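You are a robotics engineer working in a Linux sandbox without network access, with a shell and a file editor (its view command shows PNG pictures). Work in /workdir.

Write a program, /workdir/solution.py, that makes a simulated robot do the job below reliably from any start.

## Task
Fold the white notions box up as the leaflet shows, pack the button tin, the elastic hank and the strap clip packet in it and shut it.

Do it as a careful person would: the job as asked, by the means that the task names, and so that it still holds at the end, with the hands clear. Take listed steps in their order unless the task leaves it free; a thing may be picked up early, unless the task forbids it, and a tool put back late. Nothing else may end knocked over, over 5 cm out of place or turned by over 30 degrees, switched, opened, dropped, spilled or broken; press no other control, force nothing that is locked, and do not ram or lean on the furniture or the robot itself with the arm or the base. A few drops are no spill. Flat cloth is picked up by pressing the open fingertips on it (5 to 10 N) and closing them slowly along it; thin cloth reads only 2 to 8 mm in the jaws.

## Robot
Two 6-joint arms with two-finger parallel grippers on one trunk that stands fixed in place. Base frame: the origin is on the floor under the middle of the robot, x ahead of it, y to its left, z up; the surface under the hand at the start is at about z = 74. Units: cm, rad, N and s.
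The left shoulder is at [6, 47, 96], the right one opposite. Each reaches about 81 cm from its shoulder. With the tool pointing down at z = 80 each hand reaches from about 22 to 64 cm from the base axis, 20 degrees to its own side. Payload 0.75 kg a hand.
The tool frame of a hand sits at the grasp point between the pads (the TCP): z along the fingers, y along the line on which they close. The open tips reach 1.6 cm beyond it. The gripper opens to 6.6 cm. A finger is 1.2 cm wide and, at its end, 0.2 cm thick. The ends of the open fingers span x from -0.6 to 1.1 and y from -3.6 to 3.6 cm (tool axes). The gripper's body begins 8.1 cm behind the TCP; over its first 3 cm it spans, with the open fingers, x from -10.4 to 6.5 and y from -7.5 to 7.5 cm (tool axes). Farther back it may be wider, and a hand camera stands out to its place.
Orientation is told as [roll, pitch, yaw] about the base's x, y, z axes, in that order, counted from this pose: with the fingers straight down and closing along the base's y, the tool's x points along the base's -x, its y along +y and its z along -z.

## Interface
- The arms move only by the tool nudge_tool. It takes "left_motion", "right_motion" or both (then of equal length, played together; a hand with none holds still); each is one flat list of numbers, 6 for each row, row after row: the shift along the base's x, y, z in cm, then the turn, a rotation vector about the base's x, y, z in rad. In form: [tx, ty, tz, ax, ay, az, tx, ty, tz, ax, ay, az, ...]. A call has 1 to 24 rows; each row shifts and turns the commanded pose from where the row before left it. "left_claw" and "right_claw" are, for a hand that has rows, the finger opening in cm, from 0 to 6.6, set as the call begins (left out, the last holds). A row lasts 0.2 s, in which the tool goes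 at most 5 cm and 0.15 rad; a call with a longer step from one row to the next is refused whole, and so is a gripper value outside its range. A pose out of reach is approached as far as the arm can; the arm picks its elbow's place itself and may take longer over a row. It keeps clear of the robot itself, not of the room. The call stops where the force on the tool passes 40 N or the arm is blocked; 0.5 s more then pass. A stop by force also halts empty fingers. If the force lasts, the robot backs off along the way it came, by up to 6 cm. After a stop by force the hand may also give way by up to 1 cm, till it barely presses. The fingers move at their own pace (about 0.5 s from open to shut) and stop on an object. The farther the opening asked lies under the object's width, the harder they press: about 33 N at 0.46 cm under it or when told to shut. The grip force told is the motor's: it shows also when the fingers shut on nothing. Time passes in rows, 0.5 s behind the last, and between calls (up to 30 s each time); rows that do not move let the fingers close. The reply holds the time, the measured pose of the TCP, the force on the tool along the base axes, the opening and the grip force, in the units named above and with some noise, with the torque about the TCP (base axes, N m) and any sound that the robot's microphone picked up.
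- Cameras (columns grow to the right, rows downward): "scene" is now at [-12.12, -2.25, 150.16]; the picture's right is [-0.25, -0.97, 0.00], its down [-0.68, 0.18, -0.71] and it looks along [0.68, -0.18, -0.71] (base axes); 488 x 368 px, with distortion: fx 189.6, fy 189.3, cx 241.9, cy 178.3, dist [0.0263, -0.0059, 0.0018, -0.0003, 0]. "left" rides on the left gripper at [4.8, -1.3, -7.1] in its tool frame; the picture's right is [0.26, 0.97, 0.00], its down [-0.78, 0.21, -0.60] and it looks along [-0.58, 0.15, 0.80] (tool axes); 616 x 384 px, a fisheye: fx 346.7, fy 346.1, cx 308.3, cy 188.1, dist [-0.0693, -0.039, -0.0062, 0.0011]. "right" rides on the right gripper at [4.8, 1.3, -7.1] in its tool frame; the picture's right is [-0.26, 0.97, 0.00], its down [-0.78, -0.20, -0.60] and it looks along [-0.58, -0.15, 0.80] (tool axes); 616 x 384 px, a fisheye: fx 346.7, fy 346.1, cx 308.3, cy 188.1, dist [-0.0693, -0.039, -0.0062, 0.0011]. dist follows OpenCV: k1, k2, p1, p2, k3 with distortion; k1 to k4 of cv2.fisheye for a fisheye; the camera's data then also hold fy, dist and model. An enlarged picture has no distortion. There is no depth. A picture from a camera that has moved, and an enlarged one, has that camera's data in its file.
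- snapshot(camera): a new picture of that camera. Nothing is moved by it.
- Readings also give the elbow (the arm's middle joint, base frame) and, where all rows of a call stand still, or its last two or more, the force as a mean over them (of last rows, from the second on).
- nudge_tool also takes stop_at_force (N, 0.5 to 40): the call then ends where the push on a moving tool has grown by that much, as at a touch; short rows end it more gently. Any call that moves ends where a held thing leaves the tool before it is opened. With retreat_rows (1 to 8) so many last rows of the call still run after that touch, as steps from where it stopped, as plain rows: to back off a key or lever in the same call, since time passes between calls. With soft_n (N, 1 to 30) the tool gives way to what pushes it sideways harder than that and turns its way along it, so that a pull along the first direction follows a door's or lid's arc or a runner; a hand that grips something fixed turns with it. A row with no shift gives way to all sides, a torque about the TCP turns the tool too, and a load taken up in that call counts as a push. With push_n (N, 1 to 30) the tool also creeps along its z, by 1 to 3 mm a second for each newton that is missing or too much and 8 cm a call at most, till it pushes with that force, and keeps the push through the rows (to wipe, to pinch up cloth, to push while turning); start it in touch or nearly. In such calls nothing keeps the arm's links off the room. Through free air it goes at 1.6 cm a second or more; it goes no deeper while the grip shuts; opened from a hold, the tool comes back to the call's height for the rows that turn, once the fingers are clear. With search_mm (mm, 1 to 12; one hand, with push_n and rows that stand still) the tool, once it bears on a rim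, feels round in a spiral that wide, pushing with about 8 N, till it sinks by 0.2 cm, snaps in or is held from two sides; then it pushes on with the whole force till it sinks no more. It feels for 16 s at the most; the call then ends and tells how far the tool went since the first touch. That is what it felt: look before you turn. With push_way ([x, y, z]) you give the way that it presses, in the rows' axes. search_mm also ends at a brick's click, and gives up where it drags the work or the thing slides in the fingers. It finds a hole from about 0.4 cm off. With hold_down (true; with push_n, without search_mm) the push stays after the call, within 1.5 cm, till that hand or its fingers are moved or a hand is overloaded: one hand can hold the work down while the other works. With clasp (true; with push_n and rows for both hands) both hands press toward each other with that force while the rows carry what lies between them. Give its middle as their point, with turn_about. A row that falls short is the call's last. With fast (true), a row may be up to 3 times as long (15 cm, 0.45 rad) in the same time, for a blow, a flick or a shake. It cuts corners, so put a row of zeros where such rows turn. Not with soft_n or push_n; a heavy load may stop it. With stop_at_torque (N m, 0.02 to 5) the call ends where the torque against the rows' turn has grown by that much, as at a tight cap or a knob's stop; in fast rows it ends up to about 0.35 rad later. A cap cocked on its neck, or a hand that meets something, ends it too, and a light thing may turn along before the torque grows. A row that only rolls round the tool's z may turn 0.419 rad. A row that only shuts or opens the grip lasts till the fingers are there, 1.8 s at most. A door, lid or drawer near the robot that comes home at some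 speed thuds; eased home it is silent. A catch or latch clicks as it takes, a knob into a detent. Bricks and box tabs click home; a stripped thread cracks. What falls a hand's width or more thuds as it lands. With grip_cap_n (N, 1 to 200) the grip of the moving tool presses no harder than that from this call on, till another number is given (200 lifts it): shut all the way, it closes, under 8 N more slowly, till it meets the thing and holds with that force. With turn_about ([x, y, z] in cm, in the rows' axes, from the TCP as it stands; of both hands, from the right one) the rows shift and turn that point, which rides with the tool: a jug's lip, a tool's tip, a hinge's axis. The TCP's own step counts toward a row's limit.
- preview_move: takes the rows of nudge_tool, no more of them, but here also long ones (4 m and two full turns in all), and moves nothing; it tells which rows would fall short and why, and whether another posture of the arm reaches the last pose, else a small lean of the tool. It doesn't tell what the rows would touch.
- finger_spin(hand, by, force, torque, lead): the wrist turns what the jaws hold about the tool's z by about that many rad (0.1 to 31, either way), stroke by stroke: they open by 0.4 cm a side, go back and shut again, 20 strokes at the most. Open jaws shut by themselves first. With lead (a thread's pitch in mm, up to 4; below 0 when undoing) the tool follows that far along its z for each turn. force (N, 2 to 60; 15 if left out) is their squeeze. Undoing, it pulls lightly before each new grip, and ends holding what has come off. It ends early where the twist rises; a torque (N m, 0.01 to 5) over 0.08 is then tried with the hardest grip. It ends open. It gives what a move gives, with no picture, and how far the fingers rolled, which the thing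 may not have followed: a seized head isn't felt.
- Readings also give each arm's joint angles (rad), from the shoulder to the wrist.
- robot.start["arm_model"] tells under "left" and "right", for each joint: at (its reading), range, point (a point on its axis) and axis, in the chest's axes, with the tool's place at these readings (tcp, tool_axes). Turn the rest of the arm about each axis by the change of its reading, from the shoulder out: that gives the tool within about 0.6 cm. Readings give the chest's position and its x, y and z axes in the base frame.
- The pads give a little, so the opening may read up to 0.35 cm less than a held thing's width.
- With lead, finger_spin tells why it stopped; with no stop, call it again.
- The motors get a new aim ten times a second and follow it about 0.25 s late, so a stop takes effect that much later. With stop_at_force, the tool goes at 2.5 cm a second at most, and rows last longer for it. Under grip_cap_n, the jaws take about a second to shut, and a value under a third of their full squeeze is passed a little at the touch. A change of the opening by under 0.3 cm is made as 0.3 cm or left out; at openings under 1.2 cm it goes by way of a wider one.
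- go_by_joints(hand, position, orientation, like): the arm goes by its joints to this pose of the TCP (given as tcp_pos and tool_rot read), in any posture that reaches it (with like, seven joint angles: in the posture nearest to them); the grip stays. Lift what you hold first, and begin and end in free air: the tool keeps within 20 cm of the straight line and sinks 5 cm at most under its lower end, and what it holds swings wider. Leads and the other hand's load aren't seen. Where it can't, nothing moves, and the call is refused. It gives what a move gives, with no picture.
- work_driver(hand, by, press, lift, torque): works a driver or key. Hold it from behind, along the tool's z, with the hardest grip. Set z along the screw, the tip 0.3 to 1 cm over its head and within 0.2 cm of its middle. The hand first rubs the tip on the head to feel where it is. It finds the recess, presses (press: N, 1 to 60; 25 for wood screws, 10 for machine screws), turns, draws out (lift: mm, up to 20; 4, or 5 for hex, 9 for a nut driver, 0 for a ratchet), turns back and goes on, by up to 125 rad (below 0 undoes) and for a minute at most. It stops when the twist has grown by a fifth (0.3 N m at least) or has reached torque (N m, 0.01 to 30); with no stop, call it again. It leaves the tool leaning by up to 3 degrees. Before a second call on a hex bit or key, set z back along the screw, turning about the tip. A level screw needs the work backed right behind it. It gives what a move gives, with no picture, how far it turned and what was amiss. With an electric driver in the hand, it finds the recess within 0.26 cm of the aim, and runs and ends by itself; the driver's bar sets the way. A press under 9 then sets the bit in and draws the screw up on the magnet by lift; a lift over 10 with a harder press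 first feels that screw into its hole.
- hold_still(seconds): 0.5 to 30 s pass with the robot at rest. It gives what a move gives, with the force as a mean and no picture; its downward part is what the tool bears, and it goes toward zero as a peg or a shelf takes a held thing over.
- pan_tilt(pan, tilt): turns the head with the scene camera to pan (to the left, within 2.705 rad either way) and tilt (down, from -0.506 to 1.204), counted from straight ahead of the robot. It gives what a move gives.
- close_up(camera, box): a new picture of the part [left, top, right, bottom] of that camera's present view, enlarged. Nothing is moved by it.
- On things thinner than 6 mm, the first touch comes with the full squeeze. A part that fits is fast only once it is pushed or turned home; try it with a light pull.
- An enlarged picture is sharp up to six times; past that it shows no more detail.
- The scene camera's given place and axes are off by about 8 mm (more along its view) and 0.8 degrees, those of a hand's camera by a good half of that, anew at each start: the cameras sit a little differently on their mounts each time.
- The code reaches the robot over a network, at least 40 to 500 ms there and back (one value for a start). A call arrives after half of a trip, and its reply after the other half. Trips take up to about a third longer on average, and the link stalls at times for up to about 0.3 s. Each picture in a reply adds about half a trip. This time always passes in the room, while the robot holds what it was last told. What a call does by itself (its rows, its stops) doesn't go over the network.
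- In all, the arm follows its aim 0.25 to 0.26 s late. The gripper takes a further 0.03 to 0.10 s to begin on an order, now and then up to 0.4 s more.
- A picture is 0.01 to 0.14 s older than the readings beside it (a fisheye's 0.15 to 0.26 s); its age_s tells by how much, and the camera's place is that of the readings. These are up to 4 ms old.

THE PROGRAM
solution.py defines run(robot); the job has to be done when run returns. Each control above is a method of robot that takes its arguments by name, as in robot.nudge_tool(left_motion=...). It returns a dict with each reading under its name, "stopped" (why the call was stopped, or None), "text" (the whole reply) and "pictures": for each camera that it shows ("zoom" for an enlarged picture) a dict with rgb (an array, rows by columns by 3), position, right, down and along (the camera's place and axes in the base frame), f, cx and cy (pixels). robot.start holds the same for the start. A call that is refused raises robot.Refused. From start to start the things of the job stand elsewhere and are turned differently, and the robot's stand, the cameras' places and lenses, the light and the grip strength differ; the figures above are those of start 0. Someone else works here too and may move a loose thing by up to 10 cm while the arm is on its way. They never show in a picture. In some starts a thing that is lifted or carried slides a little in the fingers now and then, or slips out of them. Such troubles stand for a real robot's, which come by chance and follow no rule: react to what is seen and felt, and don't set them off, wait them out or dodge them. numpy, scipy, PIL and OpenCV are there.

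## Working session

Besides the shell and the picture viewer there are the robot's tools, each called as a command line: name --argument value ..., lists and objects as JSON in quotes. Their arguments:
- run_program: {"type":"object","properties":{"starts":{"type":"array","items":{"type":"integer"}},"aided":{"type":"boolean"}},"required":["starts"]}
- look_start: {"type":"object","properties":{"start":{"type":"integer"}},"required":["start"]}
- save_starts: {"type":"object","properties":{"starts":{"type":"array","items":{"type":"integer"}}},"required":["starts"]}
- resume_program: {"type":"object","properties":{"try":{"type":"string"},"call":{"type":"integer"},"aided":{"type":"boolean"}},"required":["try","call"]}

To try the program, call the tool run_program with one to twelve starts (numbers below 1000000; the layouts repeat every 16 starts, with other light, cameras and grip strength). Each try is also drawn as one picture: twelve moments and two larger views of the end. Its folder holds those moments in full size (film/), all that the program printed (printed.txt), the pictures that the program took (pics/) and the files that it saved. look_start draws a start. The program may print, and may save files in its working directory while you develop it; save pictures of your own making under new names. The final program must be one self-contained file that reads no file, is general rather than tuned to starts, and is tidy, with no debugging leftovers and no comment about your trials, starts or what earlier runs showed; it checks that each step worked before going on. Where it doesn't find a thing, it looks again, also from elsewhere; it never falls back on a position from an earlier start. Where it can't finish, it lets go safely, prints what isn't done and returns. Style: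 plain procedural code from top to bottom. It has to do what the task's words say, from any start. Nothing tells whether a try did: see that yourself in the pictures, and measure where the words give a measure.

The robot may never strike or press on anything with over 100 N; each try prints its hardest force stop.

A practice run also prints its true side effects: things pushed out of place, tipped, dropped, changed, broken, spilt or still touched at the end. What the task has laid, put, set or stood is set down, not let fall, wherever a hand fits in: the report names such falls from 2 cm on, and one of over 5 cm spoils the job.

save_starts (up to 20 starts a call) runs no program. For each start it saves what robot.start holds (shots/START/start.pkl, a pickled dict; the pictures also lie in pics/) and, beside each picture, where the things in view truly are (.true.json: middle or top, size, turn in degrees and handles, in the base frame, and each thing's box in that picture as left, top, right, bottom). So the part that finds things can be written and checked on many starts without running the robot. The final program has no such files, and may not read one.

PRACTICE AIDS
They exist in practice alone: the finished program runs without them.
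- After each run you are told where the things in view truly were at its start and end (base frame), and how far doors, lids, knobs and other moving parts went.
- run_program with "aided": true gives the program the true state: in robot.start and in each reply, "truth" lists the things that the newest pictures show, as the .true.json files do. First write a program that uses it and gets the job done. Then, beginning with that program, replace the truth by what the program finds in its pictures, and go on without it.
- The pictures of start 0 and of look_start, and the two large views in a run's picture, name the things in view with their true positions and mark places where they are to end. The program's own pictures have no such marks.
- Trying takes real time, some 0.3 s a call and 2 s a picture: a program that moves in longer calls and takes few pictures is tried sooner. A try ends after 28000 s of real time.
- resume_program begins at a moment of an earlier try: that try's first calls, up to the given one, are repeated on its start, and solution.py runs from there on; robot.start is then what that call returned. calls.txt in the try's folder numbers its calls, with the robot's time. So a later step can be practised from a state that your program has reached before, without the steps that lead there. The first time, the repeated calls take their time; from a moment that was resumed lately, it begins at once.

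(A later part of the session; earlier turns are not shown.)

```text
truly, parts that move: white notions box right back ear turns from 90 (shut) to 0 (open) degrees: 0 at the start, -21.5 to 140.9 on the way, 84 at the end; white notions box right side turns from 90 (shut) to 0 (open) degrees: 0 at the start, 0 to 143.7 on the way, 89.3 at the end; white notions box back wall turns from 90 (shut) to 0 (open) degrees: -0 at the start, -0.2 to 90.6 on the way, 35 at the end; white notions box right lid wing turns from 90 (shut) to 0 (open) degrees: 0 at the start, 0 to 159.6 on the way, 89.4 at the end; white notions box lid turns from 90 (shut) to 0 (open) degrees: 0 at the start, -0.4 to 63 on the way, 25.1 at the end; white notions box left back ear turns from 90 (shut) to 0 (open) degrees: 0 at the start, -27.9 to 150.7 on the way, 84.2 at the end; white notions box right front ear turns from 90 (shut) to 0 (open) degrees: -0 at the start, -21.6 to 144.4 on the way, 89.5 at the end; white notions box left lid wing turns from 90 (shut) to 0 (open) degrees: 0 at the start, 0 to 172 on the way, 103.1 at the end

start 51: the program ran to its end; ended at 982 s after 515 calls; force stops 0; side effects: none; picture: runs/097_start51/film.png
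truly, at the start (base frame, cm): white notions box middle [49.2, 11.4, 74.1], turned 177.0 degrees; button tin middle [38.3, 35.1, 75.0], turned -108.0 degrees; white notions box inside top [49.2, 11.2, 74.3], turned 177.0 degrees; elastic hank middle [54.1, 42.6, 74.9], turned -77.0 degrees; strap clip packet middle [46.3, -27.5, 75.0], turned -84.0 degrees; white notions box right back ear middle [38.4, 1.1, 74.1], turned to 0.0 degrees (shut 90.0, open 0.0); white notions box right lid wing middle [38.8, -9.6, 74.1], turned to 0.0 degrees (shut 90.0, open 0.0); white notions box inner wall middle [49.9, 27.1, 74.1], turned to 0.0 degrees (shut 90.0, open 0.0); white notions box lid middle [48.2, -9.7, 74.1], turned to 0.0 degrees (shut 90.0, open 0.0); white notions box back wall middle [48.7, 0.5, 74.1], turned to -0.0 degrees (shut 90.0, open 0.0); white notions box right side middle [38.9, 11.9, 74.1], turned to 0.0 degrees (shut 90.0, open 0.0); white notions box wall top middle [49.8, 24.7, 74.1], turned to -0.0 degrees (shut 90.0, open 0.0); white notions box right front ear middle [39.4, 22.9, 74.1], turned to -0.0 degrees (shut 90.0, open 0.0); white notions box front wall middle [49.7, 22.2, 74.1], turned to -0.0 degrees (shut 90.0, open 0.0); white notions box lid flap middle [47.7, -19.6, 74.1], turned to 0.0 degrees (shut 90.0, open 0.0); white notions box left lid wing middle [57.5, -10.5, 74.1], turned to 0.0 degrees (shut 90.0, open 0.0)
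truly, at the end (base frame, cm): white notions box middle [37.7, 4.4, 74.1], turned 179.0 degrees; button tin middle [34.5, 7.4, 75.3], turned -130.0 degrees; white notions box inside top [37.7, 4.2, 74.3], turned 179.0 degrees; elastic hank middle [41.2, 5.6, 75.2], turned -92.0 degrees; strap clip packet middle [35.0, 0.9, 75.3], turned -1.0 degrees; white notions box wall top middle [37.9, 12.7, 78.5], turned to 90.4 degrees (shut 90.0, open 0.0); white notions box front wall middle [37.9, 13.1, 76.3], turned to 89.3 degrees (shut 90.0, open 0.0); white notions box inner wall middle [37.9, 12.3, 76.3], turned to 88.6 degrees (shut 90.0, open 0.0); white notions box lid flap middle [37.9, 11.9, 76.7], turned to 86.5 degrees (shut 90.0, open 0.0); white notions box right side middle [29.5, 4.6, 76.3], turned to 89.4 degrees (shut 90.0, open 0.0); white notions box right lid wing middle [30.0, 4.1, 76.8], turned to 89.5 degrees (shut 90.0, open 0.0); white notions box lid middle [37.7, 3.7, 78.4], turned to 92.9 degrees (shut 90.0, open 0.0); white notions box right back ear middle [31.8, -3.8, 76.3], turned to 89.3 degrees (shut 90.0, open 0.0); white notions box back wall middle [37.5, -4.4, 76.3], turned to 87.2 degrees (shut 90.0, open 0.0); white notions box left back ear middle [43.3, -4.1, 76.3], turned to 90.0 degrees (shut 90.0, open 0.0); white notions box left lid wing middle [45.0, 3.8, 76.8], turned to 103.1 degrees (shut 90.0, open 0.0)
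truly, parts that move: white notions box right back ear turns from 90 (shut) to 0 (open) degrees: 0 at the start, -27.9 to 143.8 on the way, 89.3 at the end; white notions box right lid wing turns from 90 (shut) to 0 (open) degrees: 0 at the start, 0 to 162.4 on the way, 89.5 at the end; white notions box inner wall turns from 90 (shut) to 0 (open) degrees: 0 at the start, 0 to 110.8 on the way, 88.6 at the end; white notions box lid turns from 90 (shut) to 0 (open) degrees: 0 at the start, -0.4 to 93 on the way, 92.9 at the end; white notions box back wall turns from 90 (shut) to 0 (open) degrees: -0 at the start, -0.3 to 90.6 on the way, 87.2 at the end; white notions box right side turns from 90 (shut) to 0 (open) degrees: 0 at the start, -1.4 to 146.6 on the way, 89.4 at the end; white notions box wall top turns from 90 (shut) to 0 (open) degrees: -0 at the start, -0 to 97.5 on the way, 90.4 at the end; white notions box right front ear turns from 90 (shut) to 0 (open) degrees: -0 at the start, -28 to 144.4 on the way, 89.5 at the end

start 52: the program ran to its end; ended at 1029 s after 514 calls; force stops 0; side effects: none; picture: runs/097_start52/film.png
truly, at the start (base frame, cm): white notions box middle [44.3, 12.3, 74.1], turned -169.0 degrees; button tin middle [37.4, 39.1, 75.0], turned -83.0 degrees; white notions box inside top [44.3, 12.1, 74.3], turned -169.0 degrees; elastic hank middle [49.0, 36.9, 74.9], turned -89.0 degrees; strap clip packet middle [45.6, -27.3, 75.0], turned -119.0 degrees; white notions box inner wall middle [41.3, 27.8, 74.1], turned to 0.0 degrees (shut 90.0, open 0.0); white notions box wall top middle [41.8, 25.4, 74.1], turned to -0.0 degrees (shut 90.0, open 0.0); white notions box front wall middle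 [42.2, 22.9, 74.1], turned to -0.0 degrees (shut 90.0, open 0.0); white notions box right front ear middle [32.1, 21.2, 74.1], turned to -0.0 degrees (shut 90.0, open 0.0); white notions box left front ear middle [52.3, 25.1, 74.1], turned to -0.0 degrees (shut 90.0, open 0.0); white notions box right back ear middle [36.3, -0.2, 74.1], turned to 0.0 degrees (shut 90.0, open 0.0); white notions box right lid wing middle [39.2, -10.5, 74.1], turned to 0.0 degrees (shut 90.0, open 0.0); white notions box right side middle [34.2, 10.3, 74.1], turned to 0.0 degrees (shut 90.0, open 0.0); white notions box back wall middle [46.4, 1.7, 74.1], turned to -0.0 degrees (shut 90.0, open 0.0); white notions box left side middle [54.4, 14.3, 74.1], turned to 0.0 degrees (shut 90.0, open 0.0); white notions box lid middle [48.3, -8.4, 74.1], turned to 0.0 degrees (shut 90.0, open 0.0)
truly, at the end (base frame, cm): white notions box middle [38.8, 5.0, 74.1], turned 179.0 degrees; button tin middle [35.8, 8.2, 75.3], turned -62.0 degrees; white notions box inside top [38.8, 4.8, 74.3], turned 179.0 degrees; elastic hank middle [42.3, 6.6, 75.2], turned -92.0 degrees; strap clip packet middle [36.0, 1.5, 75.3], turned 179.0 degrees; white notions box wall top middle [39.0, 13.4, 78.5], turned to 81.1 degrees (shut 90.0, open 0.0); white notions box front wall middle [39.0, 13.7, 76.3], turned to 89.4 degrees (shut 90.0, open 0.0); white notions box inner wall middle [39.0, 13.0, 76.4], turned to 97.8 degrees (shut 90.0, open 0.0); white notions box lid flap middle [38.9, 12.7, 76.1], turned to 88.5 degrees (shut 90.0, open 0.0); white notions box right side middle [30.6, 5.2, 76.3], turned to 89.3 degrees (shut 90.0, open 0.0); white notions box right lid wing middle [31.1, 4.9, 76.5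], turned to 89.5 degrees (shut 90.0, open 0.0); white notions box lid middle [38.8, 4.6, 78.1], turned to 91.8 degrees (shut 90.0, open 0.0); white notions box right back ear middle [32.9, -3.2, 76.3], turned to 89.8 degrees (shut 90.0, open 0.0); white notions box back wall middle [38.6, -3.6, 76.3], turned to 90.4 degrees (shut 90.0, open 0.0); white notions box left lid wing middle [46.1, 4.6, 76.5], turned to 103.1 degrees (shut 90.0, open 0.0); white notions box left side middle [47.0, 4.9, 76.3], turned to 89.3 degrees (shut 90.0, open 0.0)
truly, parts that move: white notions box inner wall turns from 90 (shut) to 0 (open) degrees: 0 at the start, 0 to 110.9 on the way, 97.8 at the end; white notions box wall top turns from 90 (shut) to 0 (open) degrees: -0 at the start, -0 to 97.7 on the way, 81.1 at the end; white notions box front wall turns from 90 (shut) to 0 (open) degrees: -0 at the start, -0.1 to 90.6 on the way, 89.4 at the end; white notions box right front ear turns from 90 (shut) to 0 (open) degrees: -0 at the start, -28.1 to 145 on the way, 89.5 at the end; white notions box left front ear turns from 90 (shut) to 0 (open) degrees: -0 at the start, -28.6 to 150.7 on the way, 89.5 at the end; white notions box right back ear turns from 90 (shut) to 0 (open) degrees: 0 at the start, -28 to 142 on the way, 89.8 at the end; white notions box right lid wing turns from 90 (shut) to 0 (open) degrees: 0 at the start, 0 to 159.7 on the way, 89.5 at the end; white notions box right side turns from 90 (shut) to 0 (open) degrees: 0 at the start, -0.8 to 146.6 on the way, 89.3 at the end

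start 53: the program ran to its end; ended at 981 s after 532 calls; force stops 1, the hardest at 40 N; side effects: none; picture: runs/097_start53/film.png
truly, at the start (base frame, cm): white notions box middle [43.3, -1.1, 74.1], turned 147.0 degrees; button tin middle [33.3, 27.4, 75.0], turned -81.0 degrees; white notions box inside top [43.2, -1.2, 74.3], turned 147.0 degrees; elastic hank middle [47.1, 28.3, 74.9], turned -91.0 degrees; strap clip packet middle [45.1, -40.8, 75.0], turned -66.0 degrees; white notions box back wall middle [37.5, -10.2, 74.1], turned to -0.0 degrees (shut 90.0, open 0.0); white notions box right front ear middle [40.6, 13.7, 74.1], turned to -0.0 degrees (shut 90.0, open 0.0); white notions box lid middle [31.9, -18.9, 74.1], turned to 0.0 degrees (shut 90.0, open 0.0); white notions box right back ear middle [28.8, -4.6, 74.1], turned to 0.0 degrees (shut 90.0, open 0.0); white notions box right side middle [34.6, 4.5, 74.1], turned to 0.0 degrees (shut 90.0, open 0.0); white notions box right lid wing middle [23.9, -14.1, 74.1], turned to 0.0 degrees (shut 90.0, open 0.0); white notions box left back ear middle [46.2, -15.7, 74.1], turned to 0.0 degrees (shut 90.0, open 0.0); white notions box left lid wing middle [39.6, -24.2, 74.1], turned to 0.0 degrees (shut 90.0, open 0.0); white notions box front wall middle [49.2, 8.0, 74.1], turned to -0.0 degrees (shut 90.0, open 0.0); white notions box lid flap middle [26.6, -27.2, 74.1], turned to 0.0 degrees (shut 90.0, open 0.0); white notions box wall top middle [50.5, 10.1, 74.1], turned to 0.0 degrees (shut 90.0, open 0.0)
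truly, at the end (base frame, cm): white notions box middle [38.7, 3.9, 74.1], turned 174.0 degrees; button tin middle [35.9, 6.7, 75.3], turned -93.0 degrees; white notions box inside top [38.7, 3.8, 74.3], turned 174.0 degrees; elastic hank middle [42.3, 5.1, 75.2], turned -97.0 degrees; white notions box wall top middle [39.6, 12.2, 78.5], turned to 84.4 degrees (shut 90.0, open 0.0); white notions box front wall middle [39.6, 12.6, 76.3], turned to 89.3 degrees (shut 90.0, open 0.0); white notions box inner wall middle [39.5, 11.9, 76.4], turned to 94.6 degrees (shut 90.0, open 0.0); white notions box lid flap middle [39.5, 11.4, 76.6], turned to 86.3 degrees (shut 90.0, open 0.0); white notions box left front ear middle [45.0, 11.6, 76.3], turned to 89.5 degrees (shut 90.0, open 0.0); white notions box right side middle [30.6, 4.8, 76.3], turned to 89.5 degrees (shut 90.0, open 0.0); white notions box right lid wing middle [31.0, 4.3, 76.7], turned to 90.0 degrees (shut 90.0, open 0.0); white notions box right back ear middle [32.1, -3.7, 76.3], turned to 89.3 degrees (shut 90.0, open 0.0); white notions box lid middle [38.6, 3.2, 78.4], turned to 93.3 degrees (shut 90.0, open 0.0); white notions box back wall middle [37.7, -4.8, 76.3], turned to 87.2 degrees (shut 90.0, open 0.0); white notions box left back ear middle [43.5, -5.0, 76.3], turned to 89.9 degrees (shut 90.0, open 0.0); white notions box left lid wing middle [46.0, 2.7, 76.8], turned to 101.7 degrees (shut 90.0, open 0.0)
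truly, parts that move: white notions box back wall turns from 90 (shut) to 0 (open) degrees: -0 at the start, -0.3 to 90.6 on the way, 87.2 at the end; white notions box right front ear turns from 90 (shut) to 0 (open) degrees: -0 at the start, -27.3 to 139.6 on the way, 89.5 at the end; white notions box lid turns from 90 (shut) to 0 (open) degrees: 0 at the start, -0.3 to 93.3 on the way, 93.3 at the end; white notions box right back ear turns from 90 (shut) to 0 (open) degrees: 0 at the start, -27.3 to 143.5 on the way, 89.3 at the end; white notions box right side turns from 90 (shut) to 0 (open) degrees: 0 at the start, 0 to 145.8 on the way, 89.5 at the end; white notions box right lid wing turns from 90 (shut) to 0 (open) degrees: 0 at the start, 0 to 162.6 on the way, 90 at the end; white notions box left back ear turns from 90 (shut) to 0 (open) degrees: 0 at the start, -30 to 151.2 on the way, 89.9 at the end; white notions box left lid wing turns from 90 (shut) to 0 (open) degrees: 0 at the start, 0 to 170.4 on the way, 101.7 at the end

start 54: the program ran to its end; ended at 1049 s after 560 calls; force stops 2, the hardest at 40 N; side effects: none; picture: runs/097_start54/film.png
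truly, at the start (base frame, cm): white notions box middle [40.2, 2.2, 74.1], turned 156.0 degrees; button tin middle [32.4, 25.8, 75.0], turned -103.0 degrees; white notions box inside top [40.1, 2.0, 74.3], turned 156.0 degrees; elastic hank middle [46.3, 29.0, 74.9], turned -68.0 degrees; strap clip packet middle [41.5, -39.6, 75.0], turned -101.0 degrees; white notions box back wall middle [35.8, -7.7, 74.1], turned to -0.0 degrees (shut 90.0, open 0.0); white notions box lid middle [31.6, -17.1, 74.1], turned to 0.0 degrees (shut 90.0, open 0.0); white notions box right back ear middle [26.4, -3.5, 74.1], turned to 0.0 degrees (shut 90.0, open 0.0); white notions box right front ear middle [35.2, 16.5, 74.1], turned to -0.0 degrees (shut 90.0, open 0.0); white notions box left back ear middle [45.2, -11.8, 74.1], turned to 0.0 degrees (shut 90.0, open 0.0); white notions box right lid wing middle [23.0, -13.6, 74.1], turned to 0.0 degrees (shut 90.0, open 0.0); white notions box wall top middle [45.6, 14.4, 74.1], turned to -0.0 degrees (shut 90.0, open 0.0); white notions box inner wall middle [46.6, 16.6, 74.1], turned to 0.0 degrees (shut 90.0, open 0.0); white notions box front wall middle [44.6, 12.1, 74.1], turned to -0.0 degrees (shut 90.0, open 0.0); white notions box left lid wing middle [40.1, -21.2, 74.1], turned to 0.0 degrees (shut 90.0, open 0.0); white notions box right side middle [30.8, 6.4, 74.1], turned to 0.0 degrees (shut 90.0, open 0.0)
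truly, at the end (base frame, cm): white notions box middle [39.1, 4.9, 74.1], turned -178.0 degrees; button tin middle [36.3, 7.9, 75.3], turned -107.0 degrees; white notions box inside top [39.1, 4.7, 74.3], turned -178.0 degrees; elastic hank middle [42.7, 6.4, 75.2], turned -89.0 degrees; strap clip packet middle [37.3, 0.9, 75.3], turned -178.0 degrees; white notions box wall top middle [38.7, 13.2, 78.5], turned to 81.0 degrees (shut 90.0, open 0.0); white notions box right front ear middle [33.3, 13.0, 76.3], turned to 89.5 degrees (shut 90.0, open 0.0); white notions box front wall middle [38.7, 13.5, 76.3], turned to 89.4 degrees (shut 90.0, open 0.0); white notions box lid flap middle [38.8, 12.4, 77.0], turned to 87.4 degrees (shut 90.0, open 0.0); white notions box inner wall middle [38.8, 12.8, 76.4], turned to 98.0 degrees (shut 90.0, open 0.0); white notions box right lid wing middle [31.4, 4.1, 76.9], turned to 89.7 degrees (shut 90.0, open 0.0); white notions box right side middle [30.9, 4.5, 76.3], turned to 89.4 degrees (shut 90.0, open 0.0); white notions box lid middle [39.1, 4.2, 78.6], turned to 92.0 degrees (shut 90.0, open 0.0); white notions box right back ear middle [33.7, -3.7, 76.3], turned to 89.3 degrees (shut 90.0, open 0.0); white notions box back wall middle [39.5, -3.9, 76.3], turned to 87.2 degrees (shut 90.0, open 0.0); white notions box left lid wing middle [46.5, 4.8, 76.9], turned to 100.3 degrees (shut 90.0, open 0.0)
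truly, parts that move: white notions box back wall turns from 90 (shut) to 0 (open) degrees: -0 at the start, -0.3 to 90.6 on the way, 87.2 at the end; white notions box lid turns from 90 (shut) to 0 (open) degrees: 0 at the start, -0.4 to 92.1 on the way, 92 at the end; white notions box right back ear turns from 90 (shut) to 0 (open) degrees: 0 at the start, -27.8 to 144.5 on the way, 89.3 at the end; white notions box right front ear turns from 90 (shut) to 0 (open) degrees: -0 at the start, -27.8 to 141.7 on the way, 89.5 at the end; white notions box left back ear turns from 90 (shut) to 0 (open) degrees: 0 at the start, -28.8 to 153.9 on the way, 91.2 at the end; white notions box right lid wing turns from 90 (shut) to 0 (open) degrees: 0 at the start, 0 to 161.4 on the way, 89.7 at the end; white notions box wall top turns from 90 (shut) to 0 (open) degrees: -0 at the start, -0 to 97.7 on the way, 81 at the end; white notions box inner wall turns from 90 (shut) to 0 (open) degrees: 0 at the start, -0.1 to 111.1 on the way, 98 at the end

start 55: the program ran to its end; ended at 1074 s after 493 calls; force stops 2, the hardest at 40 N; side effects: none; picture: runs/097_start55/film.png
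truly, at the start (base frame, cm): white notions box middle [45.2, 8.4, 74.1], turned -164.0 degrees; button tin middle [36.8, 32.0, 75.0], turned -92.0 degrees; white notions box inside top [45.3, 8.2, 74.3], turned -164.0 degrees; elastic hank middle [53.2, 30.4, 74.9], turned -95.0 degrees; strap clip packet middle [47.1, -38.6, 75.0], turned -80.0 degrees; white notions box inner wall middle [41.0, 23.6, 74.1], turned to 0.0 degrees (shut 90.0, open 0.0); white notions box wall top middle [41.7, 21.2, 74.1], turned to -0.0 degrees (shut 90.0, open 0.0); white notions box front wall middle [42.3, 18.8, 74.1], turned to -0.0 degrees (shut 90.0, open 0.0); white notions box right front ear middle [32.4, 16.2, 74.1], turned to -0.0 degrees (shut 90.0, open 0.0); white notions box right back ear middle [38.2, -4.7, 74.1], turned to 0.0 degrees (shut 90.0, open 0.0); white notions box right side middle [35.3, 5.6, 74.1], turned to 0.0 degrees (shut 90.0, open 0.0); white notions box left front ear middle [52.2, 21.8, 74.1], turned to -0.0 degrees (shut 90.0, open 0.0); white notions box right lid wing middle [42.0, -14.8, 74.1], turned to 0.0 degrees (shut 90.0, open 0.0); white notions box back wall middle [48.2, -2.0, 74.1], turned to -0.0 degrees (shut 90.0, open 0.0); white notions box left side middle [55.2, 11.2, 74.1], turned to 0.0 degrees (shut 90.0, open 0.0); white notions box lid middle [50.9, -12.0, 74.1], turned to 0.0 degrees (shut 90.0, open 0.0)
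truly, at the end (base frame, cm): white notions box middle [39.2, 5.1, 74.1], turned -175.0 degrees; button tin middle [35.8, 8.2, 75.3], turned -109.0 degrees; white notions box inside top [39.2, 4.9, 74.3], turned -175.0 degrees; elastic hank middle [42.5, 7.0, 75.2], turned -85.0 degrees; strap clip packet middle [36.8, 1.2, 75.3], turned 6.0 degrees; white notions box wall top middle [38.4, 13.4, 78.5], turned to 80.3 degrees (shut 90.0, open 0.0); white notions box front wall middle [38.4, 13.7, 76.3], turned to 89.4 degrees (shut 90.0, open 0.0); white notions box inner wall middle [38.4, 13.0, 76.4], turned to 98.6 degrees (shut 90.0, open 0.0); white notions box lid flap middle [38.5, 12.6, 76.5], turned to 86.0 degrees (shut 90.0, open 0.0); white notions box right side middle [31.1, 4.3, 76.3], turned to 89.5 degrees (shut 90.0, open 0.0); white notions box right lid wing middle [31.6, 3.9, 76.7], turned to 89.6 degrees (shut 90.0, open 0.0); white notions box lid middle [39.3, 4.4, 78.3], turned to 93.5 degrees (shut 90.0, open 0.0); white notions box right back ear middle [34.3, -3.7, 76.3], turned to 89.3 degrees (shut 90.0, open 0.0); white notions box back wall middle [40.0, -3.6, 76.3], turned to 87.2 degrees (shut 90.0, open 0.0); white notions box left lid wing middle [46.7, 5.4, 76.7], turned to 96.8 degrees (shut 90.0, open 0.0); white notions box left side middle [47.3, 5.9, 76.3], turned to 89.5 degrees (shut 90.0, open 0.0)
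truly, parts that move: white notions box inner wall turns from 90 (shut) to 0 (open) degrees: 0 at the start, -0.2 to 111.1 on the way, 98.6 at the end; white notions box wall top turns from 90 (shut) to 0 (open) degrees: -0 at the start, -0.1 to 97.7 on the way, 80.3 at the end; white notions box front wall turns from 90 (shut) to 0 (open) degrees: -0 at the start, -0.1 to 90.7 on the way, 89.4 at the end; white notions box right front ear turns from 90 (shut) to 0 (open) degrees: -0 at the start, -27.9 to 142.4 on the way, 89.5 at the end; white notions box right back ear turns from 90 (shut) to 0 (open) degrees: 0 at the start, -27.9 to 142.8 on the way, 89.3 at the end; white notions box right side turns from 90 (shut) to 0 (open) degrees: 0 at the start, -1 to 146.5 on the way, 89.5 at the end; white notions box left front ear turns from 90 (shut) to 0 (open) degrees: -0 at the start, -27.9 to 150.6 on the way, 89.5 at the end; white notions box right lid wing turns from 90 (shut) to 0 (open) degrees: 0 at the start, 0 to 160.4 on the way, 89.6 at the end

start 56: the program ran to its end; ended at 993 s after 505 calls; force stops 0; side effects: none; picture: runs/097_start56/film.png
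truly, at the start (base frame, cm): white notions box middle [42.9, -2.4, 74.1], turned 178.0 degrees; button tin middle [33.9, 27.8, 75.0], turned -95.0 degrees; white notions box inside top [42.9, -2.5, 74.3], turned 178.0 degrees; elastic hank middle [48.0, 32.0, 74.9], turned -64.0 degrees; strap clip packet middle [39.6, -43.8, 75.0], turned -92.0 degrees; white notions box right front ear middle [33.0, 9.1, 74.1], turned to -0.0 degrees (shut 90.0, open 0.0); white notions box right back ear middle [32.2, -12.7, 74.1], turned to 0.0 degrees (shut 90.0, open 0.0); white notions box right side middle [32.6, -2.0, 74.1], turned to 0.0 degrees (shut 90.0, open 0.0); white notions box inner wall middle [43.5, 13.4, 74.1], turned to 0.0 degrees (shut 90.0, open 0.0); white notions box wall top middle [43.4, 10.9, 74.1], turned to -0.0 degrees (shut 90.0, open 0.0); white notions box front wall middle [43.3, 8.5, 74.1], turned to -0.0 degrees (shut 90.0, open 0.0); white notions box right lid wing middle [32.7, -23.4, 74.1], turned to 0.0 degrees (shut 90.0, open 0.0); white notions box back wall middle [42.4, -13.2, 74.1], turned to -0.0 degrees (shut 90.0, open 0.0); white notions box lid middle [42.0, -23.5, 74.1], turned to 0.0 degrees (shut 90.0, open 0.0); white notions box left front ear middle [53.6, 8.3, 74.1], turned to -0.0 degrees (shut 90.0, open 0.0); white notions box left back ear middle [52.7, -13.5, 74.1], turned to 0.0 degrees (shut 90.0, open 0.0)
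truly, at the end (base frame, cm): white notions box middle [38.6, 5.3, 74.1], turned -177.0 degrees; button tin middle [35.3, 8.6, 75.3], turned -97.0 degrees; white notions box inside top [38.6, 5.1, 74.3], turned -177.0 degrees; elastic hank middle [41.9, 7.2, 75.2], turned -88.0 degrees; strap clip packet middle [36.0, 1.3, 75.3], turned -177.0 degrees; white notions box wall top middle [38.1, 13.6, 78.5], turned to 90.0 degrees (shut 90.0, open 0.0); white notions box front wall middle [38.1, 14.0, 76.3], turned to 89.3 degrees (shut 90.0, open 0.0); white notions box lid flap middle [38.2, 12.8, 76.8], turned to 86.9 degrees (shut 90.0, open 0.0); white notions box inner wall middle [38.2, 13.3, 76.3], turned to 89.1 degrees (shut 90.0, open 0.0); white notions box right side middle [30.4, 4.9, 76.3], turned to 89.3 degrees (shut 90.0, open 0.0); white notions box right lid wing middle [30.9, 4.5, 76.8], turned to 89.2 degrees (shut 90.0, open 0.0); white notions box lid middle [38.6, 4.6, 78.5], turned to 92.5 degrees (shut 90.0, open 0.0); white notions box right back ear middle [33.3, -3.3, 76.3], turned to 89.3 degrees (shut 90.0, open 0.0); white notions box back wall middle [39.0, -3.4, 76.3], turned to 87.3 degrees (shut 90.0, open 0.0); white notions box left lid wing middle [46.0, 5.3, 76.9], turned to 100.0 degrees (shut 90.0, open 0.0); white notions box left side middle [46.7, 5.7, 76.3], turned to 89.4 degrees (shut 90.0, open 0.0)
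truly, parts that move: white notions box right front ear turns from 90 (shut) to 0 (open) degrees: -0 at the start, -27.9 to 143.5 on the way, 89.5 at the end; white notions box right back ear turns from 90 (shut) to 0 (open) degrees: 0 at the start, -27.9 to 143.8 on the way, 89.3 at the end; white notions box right side turns from 90 (shut) to 0 (open) degrees: 0 at the start, 0 to 146.2 on the way, 89.3 at the end; white notions box inner wall turns from 90 (shut) to 0 (open) degrees: 0 at the start, 0 to 111.2 on the way, 89.1 at the end; white notions box wall top turns from 90 (shut) to 0 (open) degrees: -0 at the start, -0 to 97.7 on the way, 90 at the end; white notions box front wall turns from 90 (shut) to 0 (open) degrees: -0 at the start, -0.1 to 90.7 on the way, 89.3 at the end; white notions box right lid wing turns from 90 (shut) to 0 (open) degrees: 0 at the start, 0 to 158.3 on the way, 89.2 at the end; white notions box back wall turns from 90 (shut) to 0 (open) degrees: -0 at the start, -0.3 to 90.6 on the way, 87.3 at the end

start 57: the program ran to its end; ended at 1112 s after 577 calls; force stops 0; side effects: none; picture: runs/097_start57/film.png
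truly, at the start (base frame, cm): white notions box middle [46.0, 0.3, 74.1], turned -175.0 degrees; button tin middle [37.5, 26.2, 75.0], turned -77.0 degrees; white notions box inside top [46.0, 0.1, 74.3], turned -175.0 degrees; elastic hank middle [50.0, 26.6, 74.9], turned -110.0 degrees; strap clip packet middle [49.2, -43.3, 75.0], turned -127.0 degrees; white notions box right back ear middle [36.7, -11.3, 74.1], turned to 0.0 degrees (shut 90.0, open 0.0); white notions box inner wall middle [44.6, 16.0, 74.1], turned to 0.0 degrees (shut 90.0, open 0.0); white notions box right lid wing middle [38.6, -21.9, 74.1], turned to 0.0 degrees (shut 90.0, open 0.0); white notions box right front ear middle [34.8, 10.4, 74.1], turned to -0.0 degrees (shut 90.0, open 0.0); white notions box wall top middle [44.8, 13.5, 74.1], turned to -0.0 degrees (shut 90.0, open 0.0); white notions box front wall middle [45.1, 11.1, 74.1], turned to -0.0 degrees (shut 90.0, open 0.0); white notions box right side middle [35.7, -0.6, 74.1], turned to 0.0 degrees (shut 90.0, open 0.0); white notions box back wall middle [47.0, -10.5, 74.1], turned to -0.0 degrees (shut 90.0, open 0.0); white notions box lid middle [47.9, -20.8, 74.1], turned to 0.0 degrees (shut 90.0, open 0.0); white notions box left front ear middle [55.3, 12.2, 74.1], turned to -0.0 degrees (shut 90.0, open 0.0); white notions box lid flap middle [48.7, -30.6, 74.1], turned to 0.0 degrees (shut 90.0, open 0.0)
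truly, at the end (base frame, cm): white notions box middle [38.7, 5.0, 74.1], turned -176.0 degrees; button tin middle [35.2, 7.9, 75.3], turned -98.0 degrees; white notions box inside top [38.7, 4.9, 74.3], turned -176.0 degrees; elastic hank middle [42.0, 7.0, 75.2], turned -87.0 degrees; strap clip packet middle [36.7, 1.2, 75.3], turned -175.0 degrees; white notions box wall top middle [38.0, 13.4, 78.5], turned to 82.3 degrees (shut 90.0, open 0.0); white notions box front wall middle [38.0, 13.7, 76.3], turned to 89.4 degrees (shut 90.0, open 0.0); white notions box inner wall middle [38.1, 13.0, 76.4], turned to 96.7 degrees (shut 90.0, open 0.0); white notions box lid flap middle [38.1, 12.6, 76.5], turned to 86.2 degrees (shut 90.0, open 0.0); white notions box right back ear middle [33.6, -3.7, 76.3], turned to 89.3 degrees (shut 90.0, open 0.0); white notions box right side middle [30.5, 4.4, 76.3], turned to 89.5 degrees (shut 90.0, open 0.0); white notions box right lid wing middle [31.0, 4.0, 76.7], turned to 89.7 degrees (shut 90.0, open 0.0); white notions box lid middle [38.7, 4.4, 78.3], turned to 93.5 degrees (shut 90.0, open 0.0); white notions box back wall middle [39.4, -3.7, 76.3], turned to 87.4 degrees (shut 90.0, open 0.0); white notions box left lid wing middle [46.1, 5.2, 76.7], turned to 101.0 degrees (shut 90.0, open 0.0); white notions box left side middle [46.8, 5.7, 76.3], turned to 89.5 degrees (shut 90.0, open 0.0)
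truly, parts that move: white notions box right back ear turns from 90 (shut) to 0 (open) degrees: 0 at the start, -30.3 to 144.1 on the way, 89.3 at the end; white notions box inner wall turns from 90 (shut) to 0 (open) degrees: 0 at the start, 0 to 108.3 on the way, 96.7 at the end; white notions box right lid wing turns from 90 (shut) to 0 (open) degrees: 0 at the start, 0 to 162.2 on the way, 89.7 at the end; white notions box right front ear turns from 90 (shut) to 0 (open) degrees: -0 at the start, -30.4 to 143.5 on the way, 89.5 at the end; white notions box wall top turns from 90 (shut) to 0 (open) degrees: -0 at the start, -0 to 97.5 on the way, 82.3 at the end; white notions box front wall turns from 90 (shut) to 0 (open) degrees: -0 at the start, -0.1 to 90.7 on the way, 89.4 at the end; white notions box right side turns from 90 (shut) to 0 (open) degrees: 0 at the start, -2 to 147.1 on the way, 89.5 at the end; white notions box back wall turns from 90 (shut) to 0 (open) degrees: -0 at the start, -0.3 to 90.6 on the way, 87.4 at the end

start 58: the program ran to its end; ended at 1170 s after 541 calls; force stops 1, the hardest at 40 N; side effects: none; picture: runs/097_start58/film.png
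truly, at the start (base frame, cm): white notions box middle [40.4, 8.5, 74.1], turned 180.0 degrees; button tin middle [33.7, 36.0, 75.0], turned -88.0 degrees; white notions box inside top [40.4, 8.3, 74.3], turned 180.0 degrees; elastic hank middle [44.0, 38.2, 74.9], turned -96.0 degrees; strap clip packet middle [42.7, -33.1, 75.0], turned -77.0 degrees; white notions box right back ear middle [30.1, -2.3, 74.1], turned to 0.0 degrees (shut 90.0, open 0.0); white notions box back wall middle [40.4, -2.4, 74.1], turned to -0.0 degrees (shut 90.0, open 0.0); white notions box inner wall middle [40.4, 24.2, 74.1], turned to 0.0 degrees (shut 90.0, open 0.0); white notions box wall top middle [40.4, 21.8, 74.1], turned to -0.0 degrees (shut 90.0, open 0.0); white notions box right lid wing middle [31.0, -12.9, 74.1], turned to 0.0 degrees (shut 90.0, open 0.0); white notions box left front ear middle [50.7, 19.5, 74.1], turned to -0.0 degrees (shut 90.0, open 0.0); white notions box lid middle [40.4, -12.7, 74.1], turned to 0.0 degrees (shut 90.0, open 0.0); white notions box front wall middle [40.4, 19.3, 74.1], turned to -0.0 degrees (shut 90.0, open 0.0); white notions box right side middle [30.1, 8.5, 74.1], turned to 0.0 degrees (shut 90.0, open 0.0); white notions box left back ear middle [50.7, -2.3, 74.1], turned to 0.0 degrees (shut 90.0, open 0.0); white notions box left lid wing middle [49.7, -13.0, 74.1], turned to 0.0 degrees (shut 90.0, open 0.0)
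truly, at the end (base frame, cm): white notions box middle [37.6, 4.2, 74.1], turned 179.0 degrees; button tin middle [34.7, 7.2, 75.3], turned -96.0 degrees; white notions box inside top [37.6, 4.0, 74.3], turned 179.0 degrees; elastic hank middle [41.3, 5.5, 75.2], turned -92.0 degrees; strap clip packet middle [35.0, 0.6, 75.3], turned -1.0 degrees; white notions box wall top middle [37.8, 12.5, 78.5], turned to 81.2 degrees (shut 90.0, open 0.0); white notions box front wall middle [37.8, 12.9, 76.3], turned to 89.4 degrees (shut 90.0, open 0.0); white notions box lid flap middle [37.8, 11.7, 76.9], turned to 87.0 degrees (shut 90.0, open 0.0); white notions box inner wall middle [37.8, 12.1, 76.4], turned to 97.7 degrees (shut 90.0, open 0.0); white notions box right side middle [29.5, 4.3, 76.3], turned to 89.3 degrees (shut 90.0, open 0.0); white notions box right lid wing middle [29.9, 3.9, 76.9], turned to 89.5 degrees (shut 90.0, open 0.0); white notions box lid middle [37.6, 3.5, 78.5], turned to 92.4 degrees (shut 90.0, open 0.0); white notions box right back ear middle [31.7, -4.1, 76.3], turned to 89.3 degrees (shut 90.0, open 0.0); white notions box back wall middle [37.5, -4.6, 76.3], turned to 87.1 degrees (shut 90.0, open 0.0); white notions box left back ear middle [43.2, -4.3, 76.3], turned to 89.3 degrees (shut 90.0, open 0.0); white notions box left lid wing middle [45.0, 3.6, 76.9], turned to 103.0 degrees (shut 90.0, open 0.0)
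truly, parts that move: white notions box right back ear turns from 90 (shut) to 0 (open) degrees: 0 at the start, -24 to 143.9 on the way, 89.3 at the end; white notions box back wall turns from 90 (shut) to 0 (open) degrees: -0 at the start, -0.3 to 90.6 on the way, 87.1 at the end; white notions box inner wall turns from 90 (shut) to 0 (open) degrees: 0 at the start, -0.1 to 110.1 on the way, 97.7 at the end; white notions box wall top turns from 90 (shut) to 0 (open) degrees: -0 at the start, -0 to 97.7 on the way, 81.2 at the end; white notions box right lid wing turns from 90 (shut) to 0 (open) degrees: 0 at the start, 0 to 159.8 on the way, 89.5 at the end; white notions box left front ear turns from 90 (shut) to 0 (open) degrees: -0 at the start, -29.3 to 149.7 on the way, 89.5 at the end; white notions box lid turns from 90 (shut) to 0 (open) degrees: 0 at the start, -0.4 to 92.4 on the way, 92.4 at the end; white notions box front wall turns from 90 (shut) to 0 (open) degrees: -0 at the start, -0.2 to 90.5 on the way, 89.4 at the end

start 59: the program ran to its end; ended at 929 s after 503 calls; force stops 0; side effects: none; picture: runs/097_start59/film.png
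truly, at the start (base frame, cm): white notions box middle [40.3, 7.8, 74.1], turned -180.0 degrees; button tin middle [30.0, 34.7, 75.0], turned -123.0 degrees; white notions box inside top [40.3, 7.6, 74.3], turned -180.0 degrees; elastic hank middle [43.9, 36.7, 74.9], turned -72.0 degrees; strap clip packet middle [37.7, -32.5, 75.0], turned -78.0 degrees; white notions box inner wall middle [40.2, 23.5, 74.1], turned to 0.0 degrees (shut 90.0, open 0.0); white notions box right back ear middle [30.1, -3.1, 74.1], turned to 0.0 degrees (shut 90.0, open 0.0); white notions box back wall middle [40.4, -3.1, 74.1], turned to -0.0 degrees (shut 90.0, open 0.0); white notions box wall top middle [40.3, 21.1, 74.1], turned to -0.0 degrees (shut 90.0, open 0.0); white notions box front wall middle [40.3, 18.6, 74.1], turned to -0.0 degrees (shut 90.0, open 0.0); white notions box right lid wing middle [31.1, -13.7, 74.1], turned to 0.0 degrees (shut 90.0, open 0.0); white notions box lid middle [40.5, -13.4, 74.1], turned to 0.0 degrees (shut 90.0, open 0.0); white notions box left front ear middle [50.6, 18.8, 74.1], turned to -0.0 degrees (shut 90.0, open 0.0); white notions box right side middle [30.0, 7.7, 74.1], turned to 0.0 degrees (shut 90.0, open 0.0); white notions box left back ear middle [50.7, -2.9, 74.1], turned to 0.0 degrees (shut 90.0, open 0.0); white notions box right front ear middle [30.0, 18.7, 74.1], turned to -0.0 degrees (shut 90.0, open 0.0)
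truly, at the end (base frame, cm): white notions box middle [39.2, 5.8, 74.1], turned -180.0 degrees; button tin middle [36.5, 8.7, 75.3], turned -100.0 degrees; white notions box inside top [39.2, 5.7, 74.3], turned -180.0 degrees; elastic hank middle [42.7, 7.1, 75.2], turned -91.0 degrees; strap clip packet middle [36.9, 2.2, 75.3], turned 1.0 degrees; white notions box wall top middle [39.2, 14.2, 78.5], turned to 90.6 degrees (shut 90.0, open 0.0); white notions box front wall middle [39.2, 14.5, 76.3], turned to 89.3 degrees (shut 90.0, open 0.0); white notions box inner wall middle [39.2, 13.8, 76.3], turned to 88.4 degrees (shut 90.0, open 0.0); white notions box lid flap middle [39.2, 13.4, 76.4], turned to 85.6 degrees (shut 90.0, open 0.0); white notions box right side middle [31.1, 5.8, 76.3], turned to 89.5 degrees (shut 90.0, open 0.0); white notions box right lid wing middle [31.5, 5.4, 76.6], turned to 90.4 degrees (shut 90.0, open 0.0); white notions box lid middle [39.2, 5.1, 78.3], turned to 94.0 degrees (shut 90.0, open 0.0); white notions box right back ear middle [33.6, -2.5, 76.3], turned to 89.3 degrees (shut 90.0, open 0.0); white notions box back wall middle [39.3, -2.9, 76.3], turned to 87.2 degrees (shut 90.0, open 0.0); white notions box left lid wing middle [46.6, 5.4, 76.7], turned to 103.1 degrees (shut 90.0, open 0.0); white notions box left side middle [47.4, 5.9, 76.3], turned to 89.5 degrees (shut 90.0, open 0.0)
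truly, parts that move: white notions box inner wall turns from 90 (shut) to 0 (open) degrees: 0 at the start, 0 to 110.6 on the way, 88.4 at the end; white notions box right back ear turns from 90 (shut) to 0 (open) degrees: 0 at the start, -27.9 to 143.4 on the way, 89.3 at the end; white notions box back wall turns from 90 (shut) to 0 (open) degrees: -0 at the start, -0.3 to 90.6 on the way, 87.2 at the end; white notions box wall top turns from 90 (shut) to 0 (open) degrees: -0 at the start, -0 to 97.5 on the way, 90.6 at the end; white notions box front wall turns from 90 (shut) to 0 (open) degrees: -0 at the start, -0.2 to 90.8 on the way, 89.3 at the end; white notions box right lid wing turns from 90 (shut) to 0 (open) degrees: 0 at the start, 0 to 160.9 on the way, 90.4 at the end; white notions box lid turns from 90 (shut) to 0 (open) degrees: 0 at the start, -0.3 to 94 on the way, 94 at the end; white notions box left front ear turns from 90 (shut) to 0 (open) degrees: -0 at the start, -31.2 to 149 on the way, 89.5 at the end
```

```bash
cd /workdir; python3 sum.py 12; grep -n "=== shut_lid" runs/097_start50/log.txt; sed -n '/=== shut_lid/,$p' runs/097_start50/log.txt | cut -c1-260 | head -70; grep STOP runs/097_*/log.txt | cut -c1-220
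```

```text
097_start48 t=962 poor=7 slide_box@27 sides@37 ears@109 set_sides@172 front@215 !stopped_in_row_3_(left {click, click} wings@258 pack@360 cbl cel csr shut_lid@419 end@479
     [480] END FS=89? NS=90 FFE=90? NFE=90 FBE=90? NBE=89 FW=89 WT=85 IW=94 BW=87 lid=94 fwing=102? nwing=90 flap=86 | box [37.8, 4.3] -6 
097_start49 t=1126 poor=7 slide_box@27 cbl cel sides@79 ears@149 set_sides@222 front@263 {click, click} wings@306 !40 pack@431 cbl cel csr shut_lid@492 end@550
     [551] END FS=89? NS=89 FFE=90? NFE=90 FBE=91? NBE=89 FW=89 WT=81 IW=98 BW=87 lid=92 fwing=99? nwing=90 flap=87 | box [39.4, 5.4] 3 
097_start50 t=1121 poor=37 slide_box@27 sides@44 ears@114 set_sides@178 front@230 {click, click} wings@279 !41 !43 !42 pack@446 cbl cel csr shut_lid@515 <<Again: the lid is not to be seen>> shut_lid@573 <<Again: the lid is not to be seen>> shut_lid@590 <<Stopped, as the lid is not to be seen. Not done: shut the lid.>> end@605
     [606] END FS=89 NS=89 FFE=90 NFE=90 FBE=84 NBE=84 FW=89 WT=81 IW=98 BW=35 lid=50? fwing=103 nwing=89? flap=75? | box [27.6, 39.6] 0 74
097_start51 t=978 poor=16 slide_box@27 csr sides@61 ears@138 set_sides@200 front@241 {click, click} wings@282 pack@391 cbl cel csr shut_lid@454 end@514
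     [515] END FS=89? NS=89 FFE=90 NFE=90? FBE=90 NBE=89 FW=89 WT=90 IW=89 BW=87 lid=93 fwing=103? nwing=90 flap=86 | box [37.7, 4.4] -1 
097_start52 t=1023 poor=25 slide_box@27 csr sides@61 ears@134 set_sides@197 front@245 !stopped_in_row_3_(left {click, click} wings@290 pack@385 cbl cel csr shut_lid@451 end@513
     [514] END FS=89? NS=89 FFE=90? NFE=90 FBE=90? NBE=90 FW=89 WT=81 IW=98 BW=90 lid=92 fwing=103 nwing=90 flap=88 | box [38.8, 5.0] -1 
097_start53 t=976 poor=15 slide_box@27 sides@44 ears@111 !40 set_sides@175 front@216 !stopped_in_row_3_(left !stopped_in_row_2_(left {click, click} wings@260 pack@413 cbl cel csr shut_lid@471 end@531
     [532] END FS=89? NS=90 FFE=90 NFE=90 FBE=90? NBE=89 FW=89 WT=84 IW=95 BW=87 lid=93 fwing=102? nwing=90 flap=86 | box [38.7, 3.9] -6 
097_start54 t=1048 poor=7 slide_box@27 cbl sides@62 ears@132 !40 <<Again: the box has been moved>> slide_box@178 ears@188 !40 !stopped_in_row_24_(rig set_sides@257 front@300 {click, click} wings@343 pack@437 cbl cel csr shut_lid@501 end@559
     [560] END FS=89? NS=89 FFE=90? NFE=90 FBE=92? NBE=89 FW=89 WT=81 IW=98 BW=87 lid=92 fwing=100 nwing=90 flap=87 | box [39.1, 4.9] 2 
097_start55 t=1068 poor=10 slide_box@27 sides@44 ears@111 set_sides@183 front@227 {click, click} wings@270 !40 !40 pack@371 cbl cel csr shut_lid@431 end@492
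     [493] END FS=89? NS=90 FFE=90? NFE=90 FBE=91? NBE=89 FW=89 WT=80 IW=99 BW=87 lid=94 fwing=97 nwing=90 flap=86 | box [39.2, 5.1] 5 
097_start56 t=991 poor=10 slide_box@27 sides@44 ears@113 set_sides@187 front@230 {click, click} wings@273 pack@376 cbl cel csr shut_lid@443 end@504
     [505] END FS=89? NS=89 FFE=90? NFE=90 FBE=91? NBE=89 FW=89 WT=90 IW=89 BW=87 lid=92 fwing=100 nwing=89 flap=87 | box [38.6, 5.3] 3 
097_start57 t=1107 poor=34 slide_box@27 cbl !stopped_in_row_4_(left cbl cel sides@96 ears@188 !stopped_in_row_24_(rig set_sides@262 front@304 {click, click} wings@346 pack@445 cbl cel csr shut_lid@512 end@576
     [577] END FS=89? NS=90 FFE=90? NFE=90 FBE=92? NBE=89 FW=89 WT=82 IW=97 BW=87 lid=94 fwing=101 nwing=90 flap=86 | box [38.7, 5.0] 4 
097_start58 t=1164 poor=9 slide_box@27 csr sides@54 ears@120 !40 <<Again: the right hand does not reach [47.3  0.7 77.7]>> slide_box@197 ears@207 set_sides@245 front@286 {click, click} wings@327 pack@420 cbl cel csr shut_lid@480 end@540
     [541] END FS=89? NS=89 FFE=90 NFE=90? FBE=89 NBE=89 FW=89 WT=81 IW=98 BW=87 lid=92 fwing=103? nwing=90 flap=87 | box [37.6, 4.2] -1 
097_start59 t=927 poor=7 slide_box@27 csr sides@56 ears@129 set_sides@193 front@238 !stopped_in_row_3_(left {click, click} wings@282 pack@380 cbl cel csr shut_lid@444 end@502
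     [503] END FS=89? NS=90 FFE=90? NFE=90 FBE=90? NBE=89 FW=89 WT=91 IW=88 BW=87 lid=94 fwing=103 nwing=90 flap=86 | box [39.2, 5.8] 0 
183:=== shut_lid at call 515 t 970
206:=== shut_lid at call 573 t 1083
215:=== shut_lid at call 590 t 1102
=== shut_lid at call 515 t 970
[517] POOR FIT scene share 0.73 n 366 shows True t 1.3
[519] POOR FIT scene share 0.74 n 367 shows True t 1.3
[519] fit  scene share 0.74 n 367 sur 0.4 place [39.71  3.58] -7.6 FS=88 NS=91 FFE=82 NFE=81 FBE=89 NBE=84 FW=97 WT=85 IW=98 fwing=104 nwing=97 flap=75
[519]  true FS=89? NS=89 FFE=90 NFE=90 FBE=90? NBE=83 FW=89 WT=80 IW=98 fwing=103 nwing=95 flap=75 | box [39.6, 3.5] -8 
[519] POOR FIT scene share 0.73 n 366 shows True t 1.3
[519] fit  scene share 0.73 n 366 sur 0.2 place [39.69  3.57] -7.6 FS=88 NS=90 FFE=82 NFE=81 FBE=89 NBE=83 FW=96 WT=85 IW=98 fwing=104 nwing=96 flap=76
[519]  true FS=89? NS=89 FFE=90 NFE=90 FBE=90? NBE=83 FW=89 WT=80 IW=98 fwing=103 nwing=95 flap=75 | box [39.6, 3.5] -8 
[537] POOR FIT scene share 0.75 n 314 shows True t 1.4
[539] POOR FIT scene share 0.71 n 295 shows True t 1.4
[539] fit  scene share 0.71 n 295 sur 1.8 place [39.68  3.76] -8.0 FS=88 NS=91 FFE=81 NFE=81 FBE=89 NBE=84 FW=96 WT=85 IW=98 BW=33 lid=2 fwing=103 nwing=93 flap=77
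[539]  true FS=89 NS=89 FFE=90 NFE=90? FBE=90 NBE=84 FW=89 WT=80 IW=98 BW=35 fwing=103 nwing=89 flap=75? | box [39.5, 3.6] -8 
[539] POOR FIT scene share 0.75 n 312 shows True t 1.5
[539] fit  scene share 0.75 n 312 sur 1.1 place [39.67  3.74] -8.0 FS=89 NS=91 FFE=81 NFE=81 FBE=89 NBE=84 FW=96 WT=85 IW=98 BW=34 fwing=103 nwing=92 flap=77
[539]  true FS=89 NS=89 FFE=90 NFE=90? FBE=90 NBE=84 FW=89 WT=80 IW=98 BW=35 fwing=103 nwing=89 flap=75? | box [39.5, 3.6] -8 
[556] POOR FIT scene share 0.22 n 49 shows False t 1.4
[558] POOR FIT scene share 0.43 n 72 shows False t 1.4
[559] POOR FIT scene share 0.22 n 45 shows False t 1.3
[561] POOR FIT scene share 0.44 n 80 shows False t 1.4
[562] POOR FIT scene share 0.28 n 46 shows False t 1.3
[564] POOR FIT scene share 0.42 n 79 shows False t 1.2
Again: the lid is not to be seen
[573] POOR FIT scene share 0.00 n 0 shows 0 t 1.3
=== shut_lid at call 573 t 1083
[575] POOR FIT scene share 0.00 n 0 shows 0 t 1.4
[577] POOR FIT scene share 0.00 n 0 shows 0 t 1.3
[578] POOR FIT scene share 0.00 n 0 shows 0 t 1.4
[580] POOR FIT scene share 0.14 n 32 shows False t 1.4
[581] POOR FIT scene share 0.00 n 0 shows 0 t 1.4
[583] POOR FIT scene share 0.00 n 0 shows 0 t 1.4
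Again: the lid is not to be seen
[590] POOR FIT scene share 0.09 n 44 shows True t 1.6
=== shut_lid at call 590 t 1102
[592] POOR FIT scene share 0.00 n 0 shows 0 t 1.5
[594] POOR FIT scene share 0.10 n 18 shows False t 1.6
[595] POOR FIT scene share 0.00 n 0 shows 0 t 1.5
[597] POOR FIT scene share 0.00 n 0 shows 0 t 1.5
[598] POOR FIT scene share 0.17 n 32 shows False t 1.5
[600] POOR FIT scene share 0.11 n 20 shows False t 1.6
Stopped, as the lid is not to be seen. Not done: shut the lid.
=== end at call 605 t 1121
[606] END FS=89 NS=89 FFE=90 NFE=90 FBE=84 NBE=84 FW=89 WT=81 IW=98 BW=35 lid=50? fwing=103 nwing=89? flap=75? | box [27.6, 39.6] 0 74
   true button tin [-0.8 -1.9] -47.0 87.4 72 believed [-3.51 17.63]
   true elastic hank [ 3.8 -2.3] -73.0 85.3 74 believed [ 3.09 15.19]
   true strap clip packet [-1.9 -3.3] -9.0 83.2 74 believed [-3.97 11.32]
runs/097_start48/log.txt:   STOP stopped in row 3 (left hand): the held thing left the tool; the commanded pose is now the measured o @ fold_front:1435 roll_over:1396
runs/097_start49/log.txt:   STOP stopped in row 7 (right hand): the force on the tool passed its limit at 40 N (the readings are from @ fold_wings_and_flap:1704 crease:1242 pinch_edge_up:1138 push_against_holder:1118
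runs/097_start50/log.txt:   STOP stopped in row 5 (right hand): the force on the tool passed its limit at 41 N (the readings are from @ fold_wings_and_flap:1703 crease:1242 pinch_edge_up:1138 push_against_holder:1118
runs/097_start50/log.txt:   STOP stopped in row 5 (right hand): the force on the tool passed its limit at 43 N (the readings are from @ fold_wings_and_flap:1704 crease:1242 pinch_edge_up:1138 push_against_holder:1118
runs/097_start50/log.txt:   STOP stopped in row 4 (right hand): the force on the tool passed its limit at 42 N (the readings are from @ fold_wings_and_flap:1707 crease:1242 pinch_edge_up:1138 push_against_holder:1118
runs/097_start52/log.txt:   STOP stopped in row 3 (left hand): the held thing left the tool; the commanded pose is now the measured o @ fold_front:1435 roll_over:1396
runs/097_start53/log.txt:   STOP stopped (right hand): the force on the tool passed its limit at 40 N (the readings are from after th @ fold_ears:1339 fold_ear:1327
runs/097_start53/log.txt:   STOP stopped in row 3 (left hand): the held thing left the tool; the commanded pose is now the measured o @ fold_front:1435 roll_over:1396
runs/097_start53/log.txt:   STOP stopped in row 2 (left hand): the held thing left the tool; the commanded pose is now the measured o @ fold_front:1435 roll_over:1397
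runs/097_start54/log.txt:   STOP stopped in row 24 (right hand): the force on the tool passed its limit at 40 N (the readings are fro @ fold_ears:1339 fold_ear:1327 turn_ear:1304
runs/097_start54/log.txt:   STOP stopped in row 24 (left hand): the force on the tool passed its limit at 40 N (the readings are from @ fold_ears:1339 fold_ear:1327 turn_ear:1304
runs/097_start54/log.txt:   STOP stopped in row 24 (right hand): the held thing left the tool; the commanded pose is now the measured @ fold_ears:1339 fold_ear:1327 turn_ear:1304
runs/097_start55/log.txt:   STOP stopped in row 5 (right hand): the force on the tool passed its limit at 40 N (the readings are from @ fold_wings_and_flap:1704 crease:1242 pinch_edge_up:1138 push_against_holder:1118
runs/097_start55/log.txt:   STOP stopped in row 1 (left hand): the force on the tool passed its limit at 40 N (the readings are from  @ fold_wings_and_flap:1704 crease:1242 pinch_edge_up:1142 push_against_holder:1118
runs/097_start57/log.txt:   STOP stopped in row 4 (left hand): the held thing left the tool; the commanded pose is now the measured o @ slide_box:957 clear_the_way:1669 carry:1627
runs/097_start57/log.txt:   STOP stopped in row 24 (right hand): the held thing left the tool; the commanded pose is now the measured @ fold_ears:1339 fold_ear:1327 turn_ear:1304
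runs/097_start58/log.txt:   STOP stopped in row 24 (left hand): the force on the tool passed its limit at 40 N (the readings are from @ fold_ears:1339 fold_ear:1327 turn_ear:1304
runs/097_start59/log.txt:   STOP stopped in row 3 (left hand): the held thing left the tool; the commanded pose is now the measured o @ fold_front:1435 roll_over:1396
```

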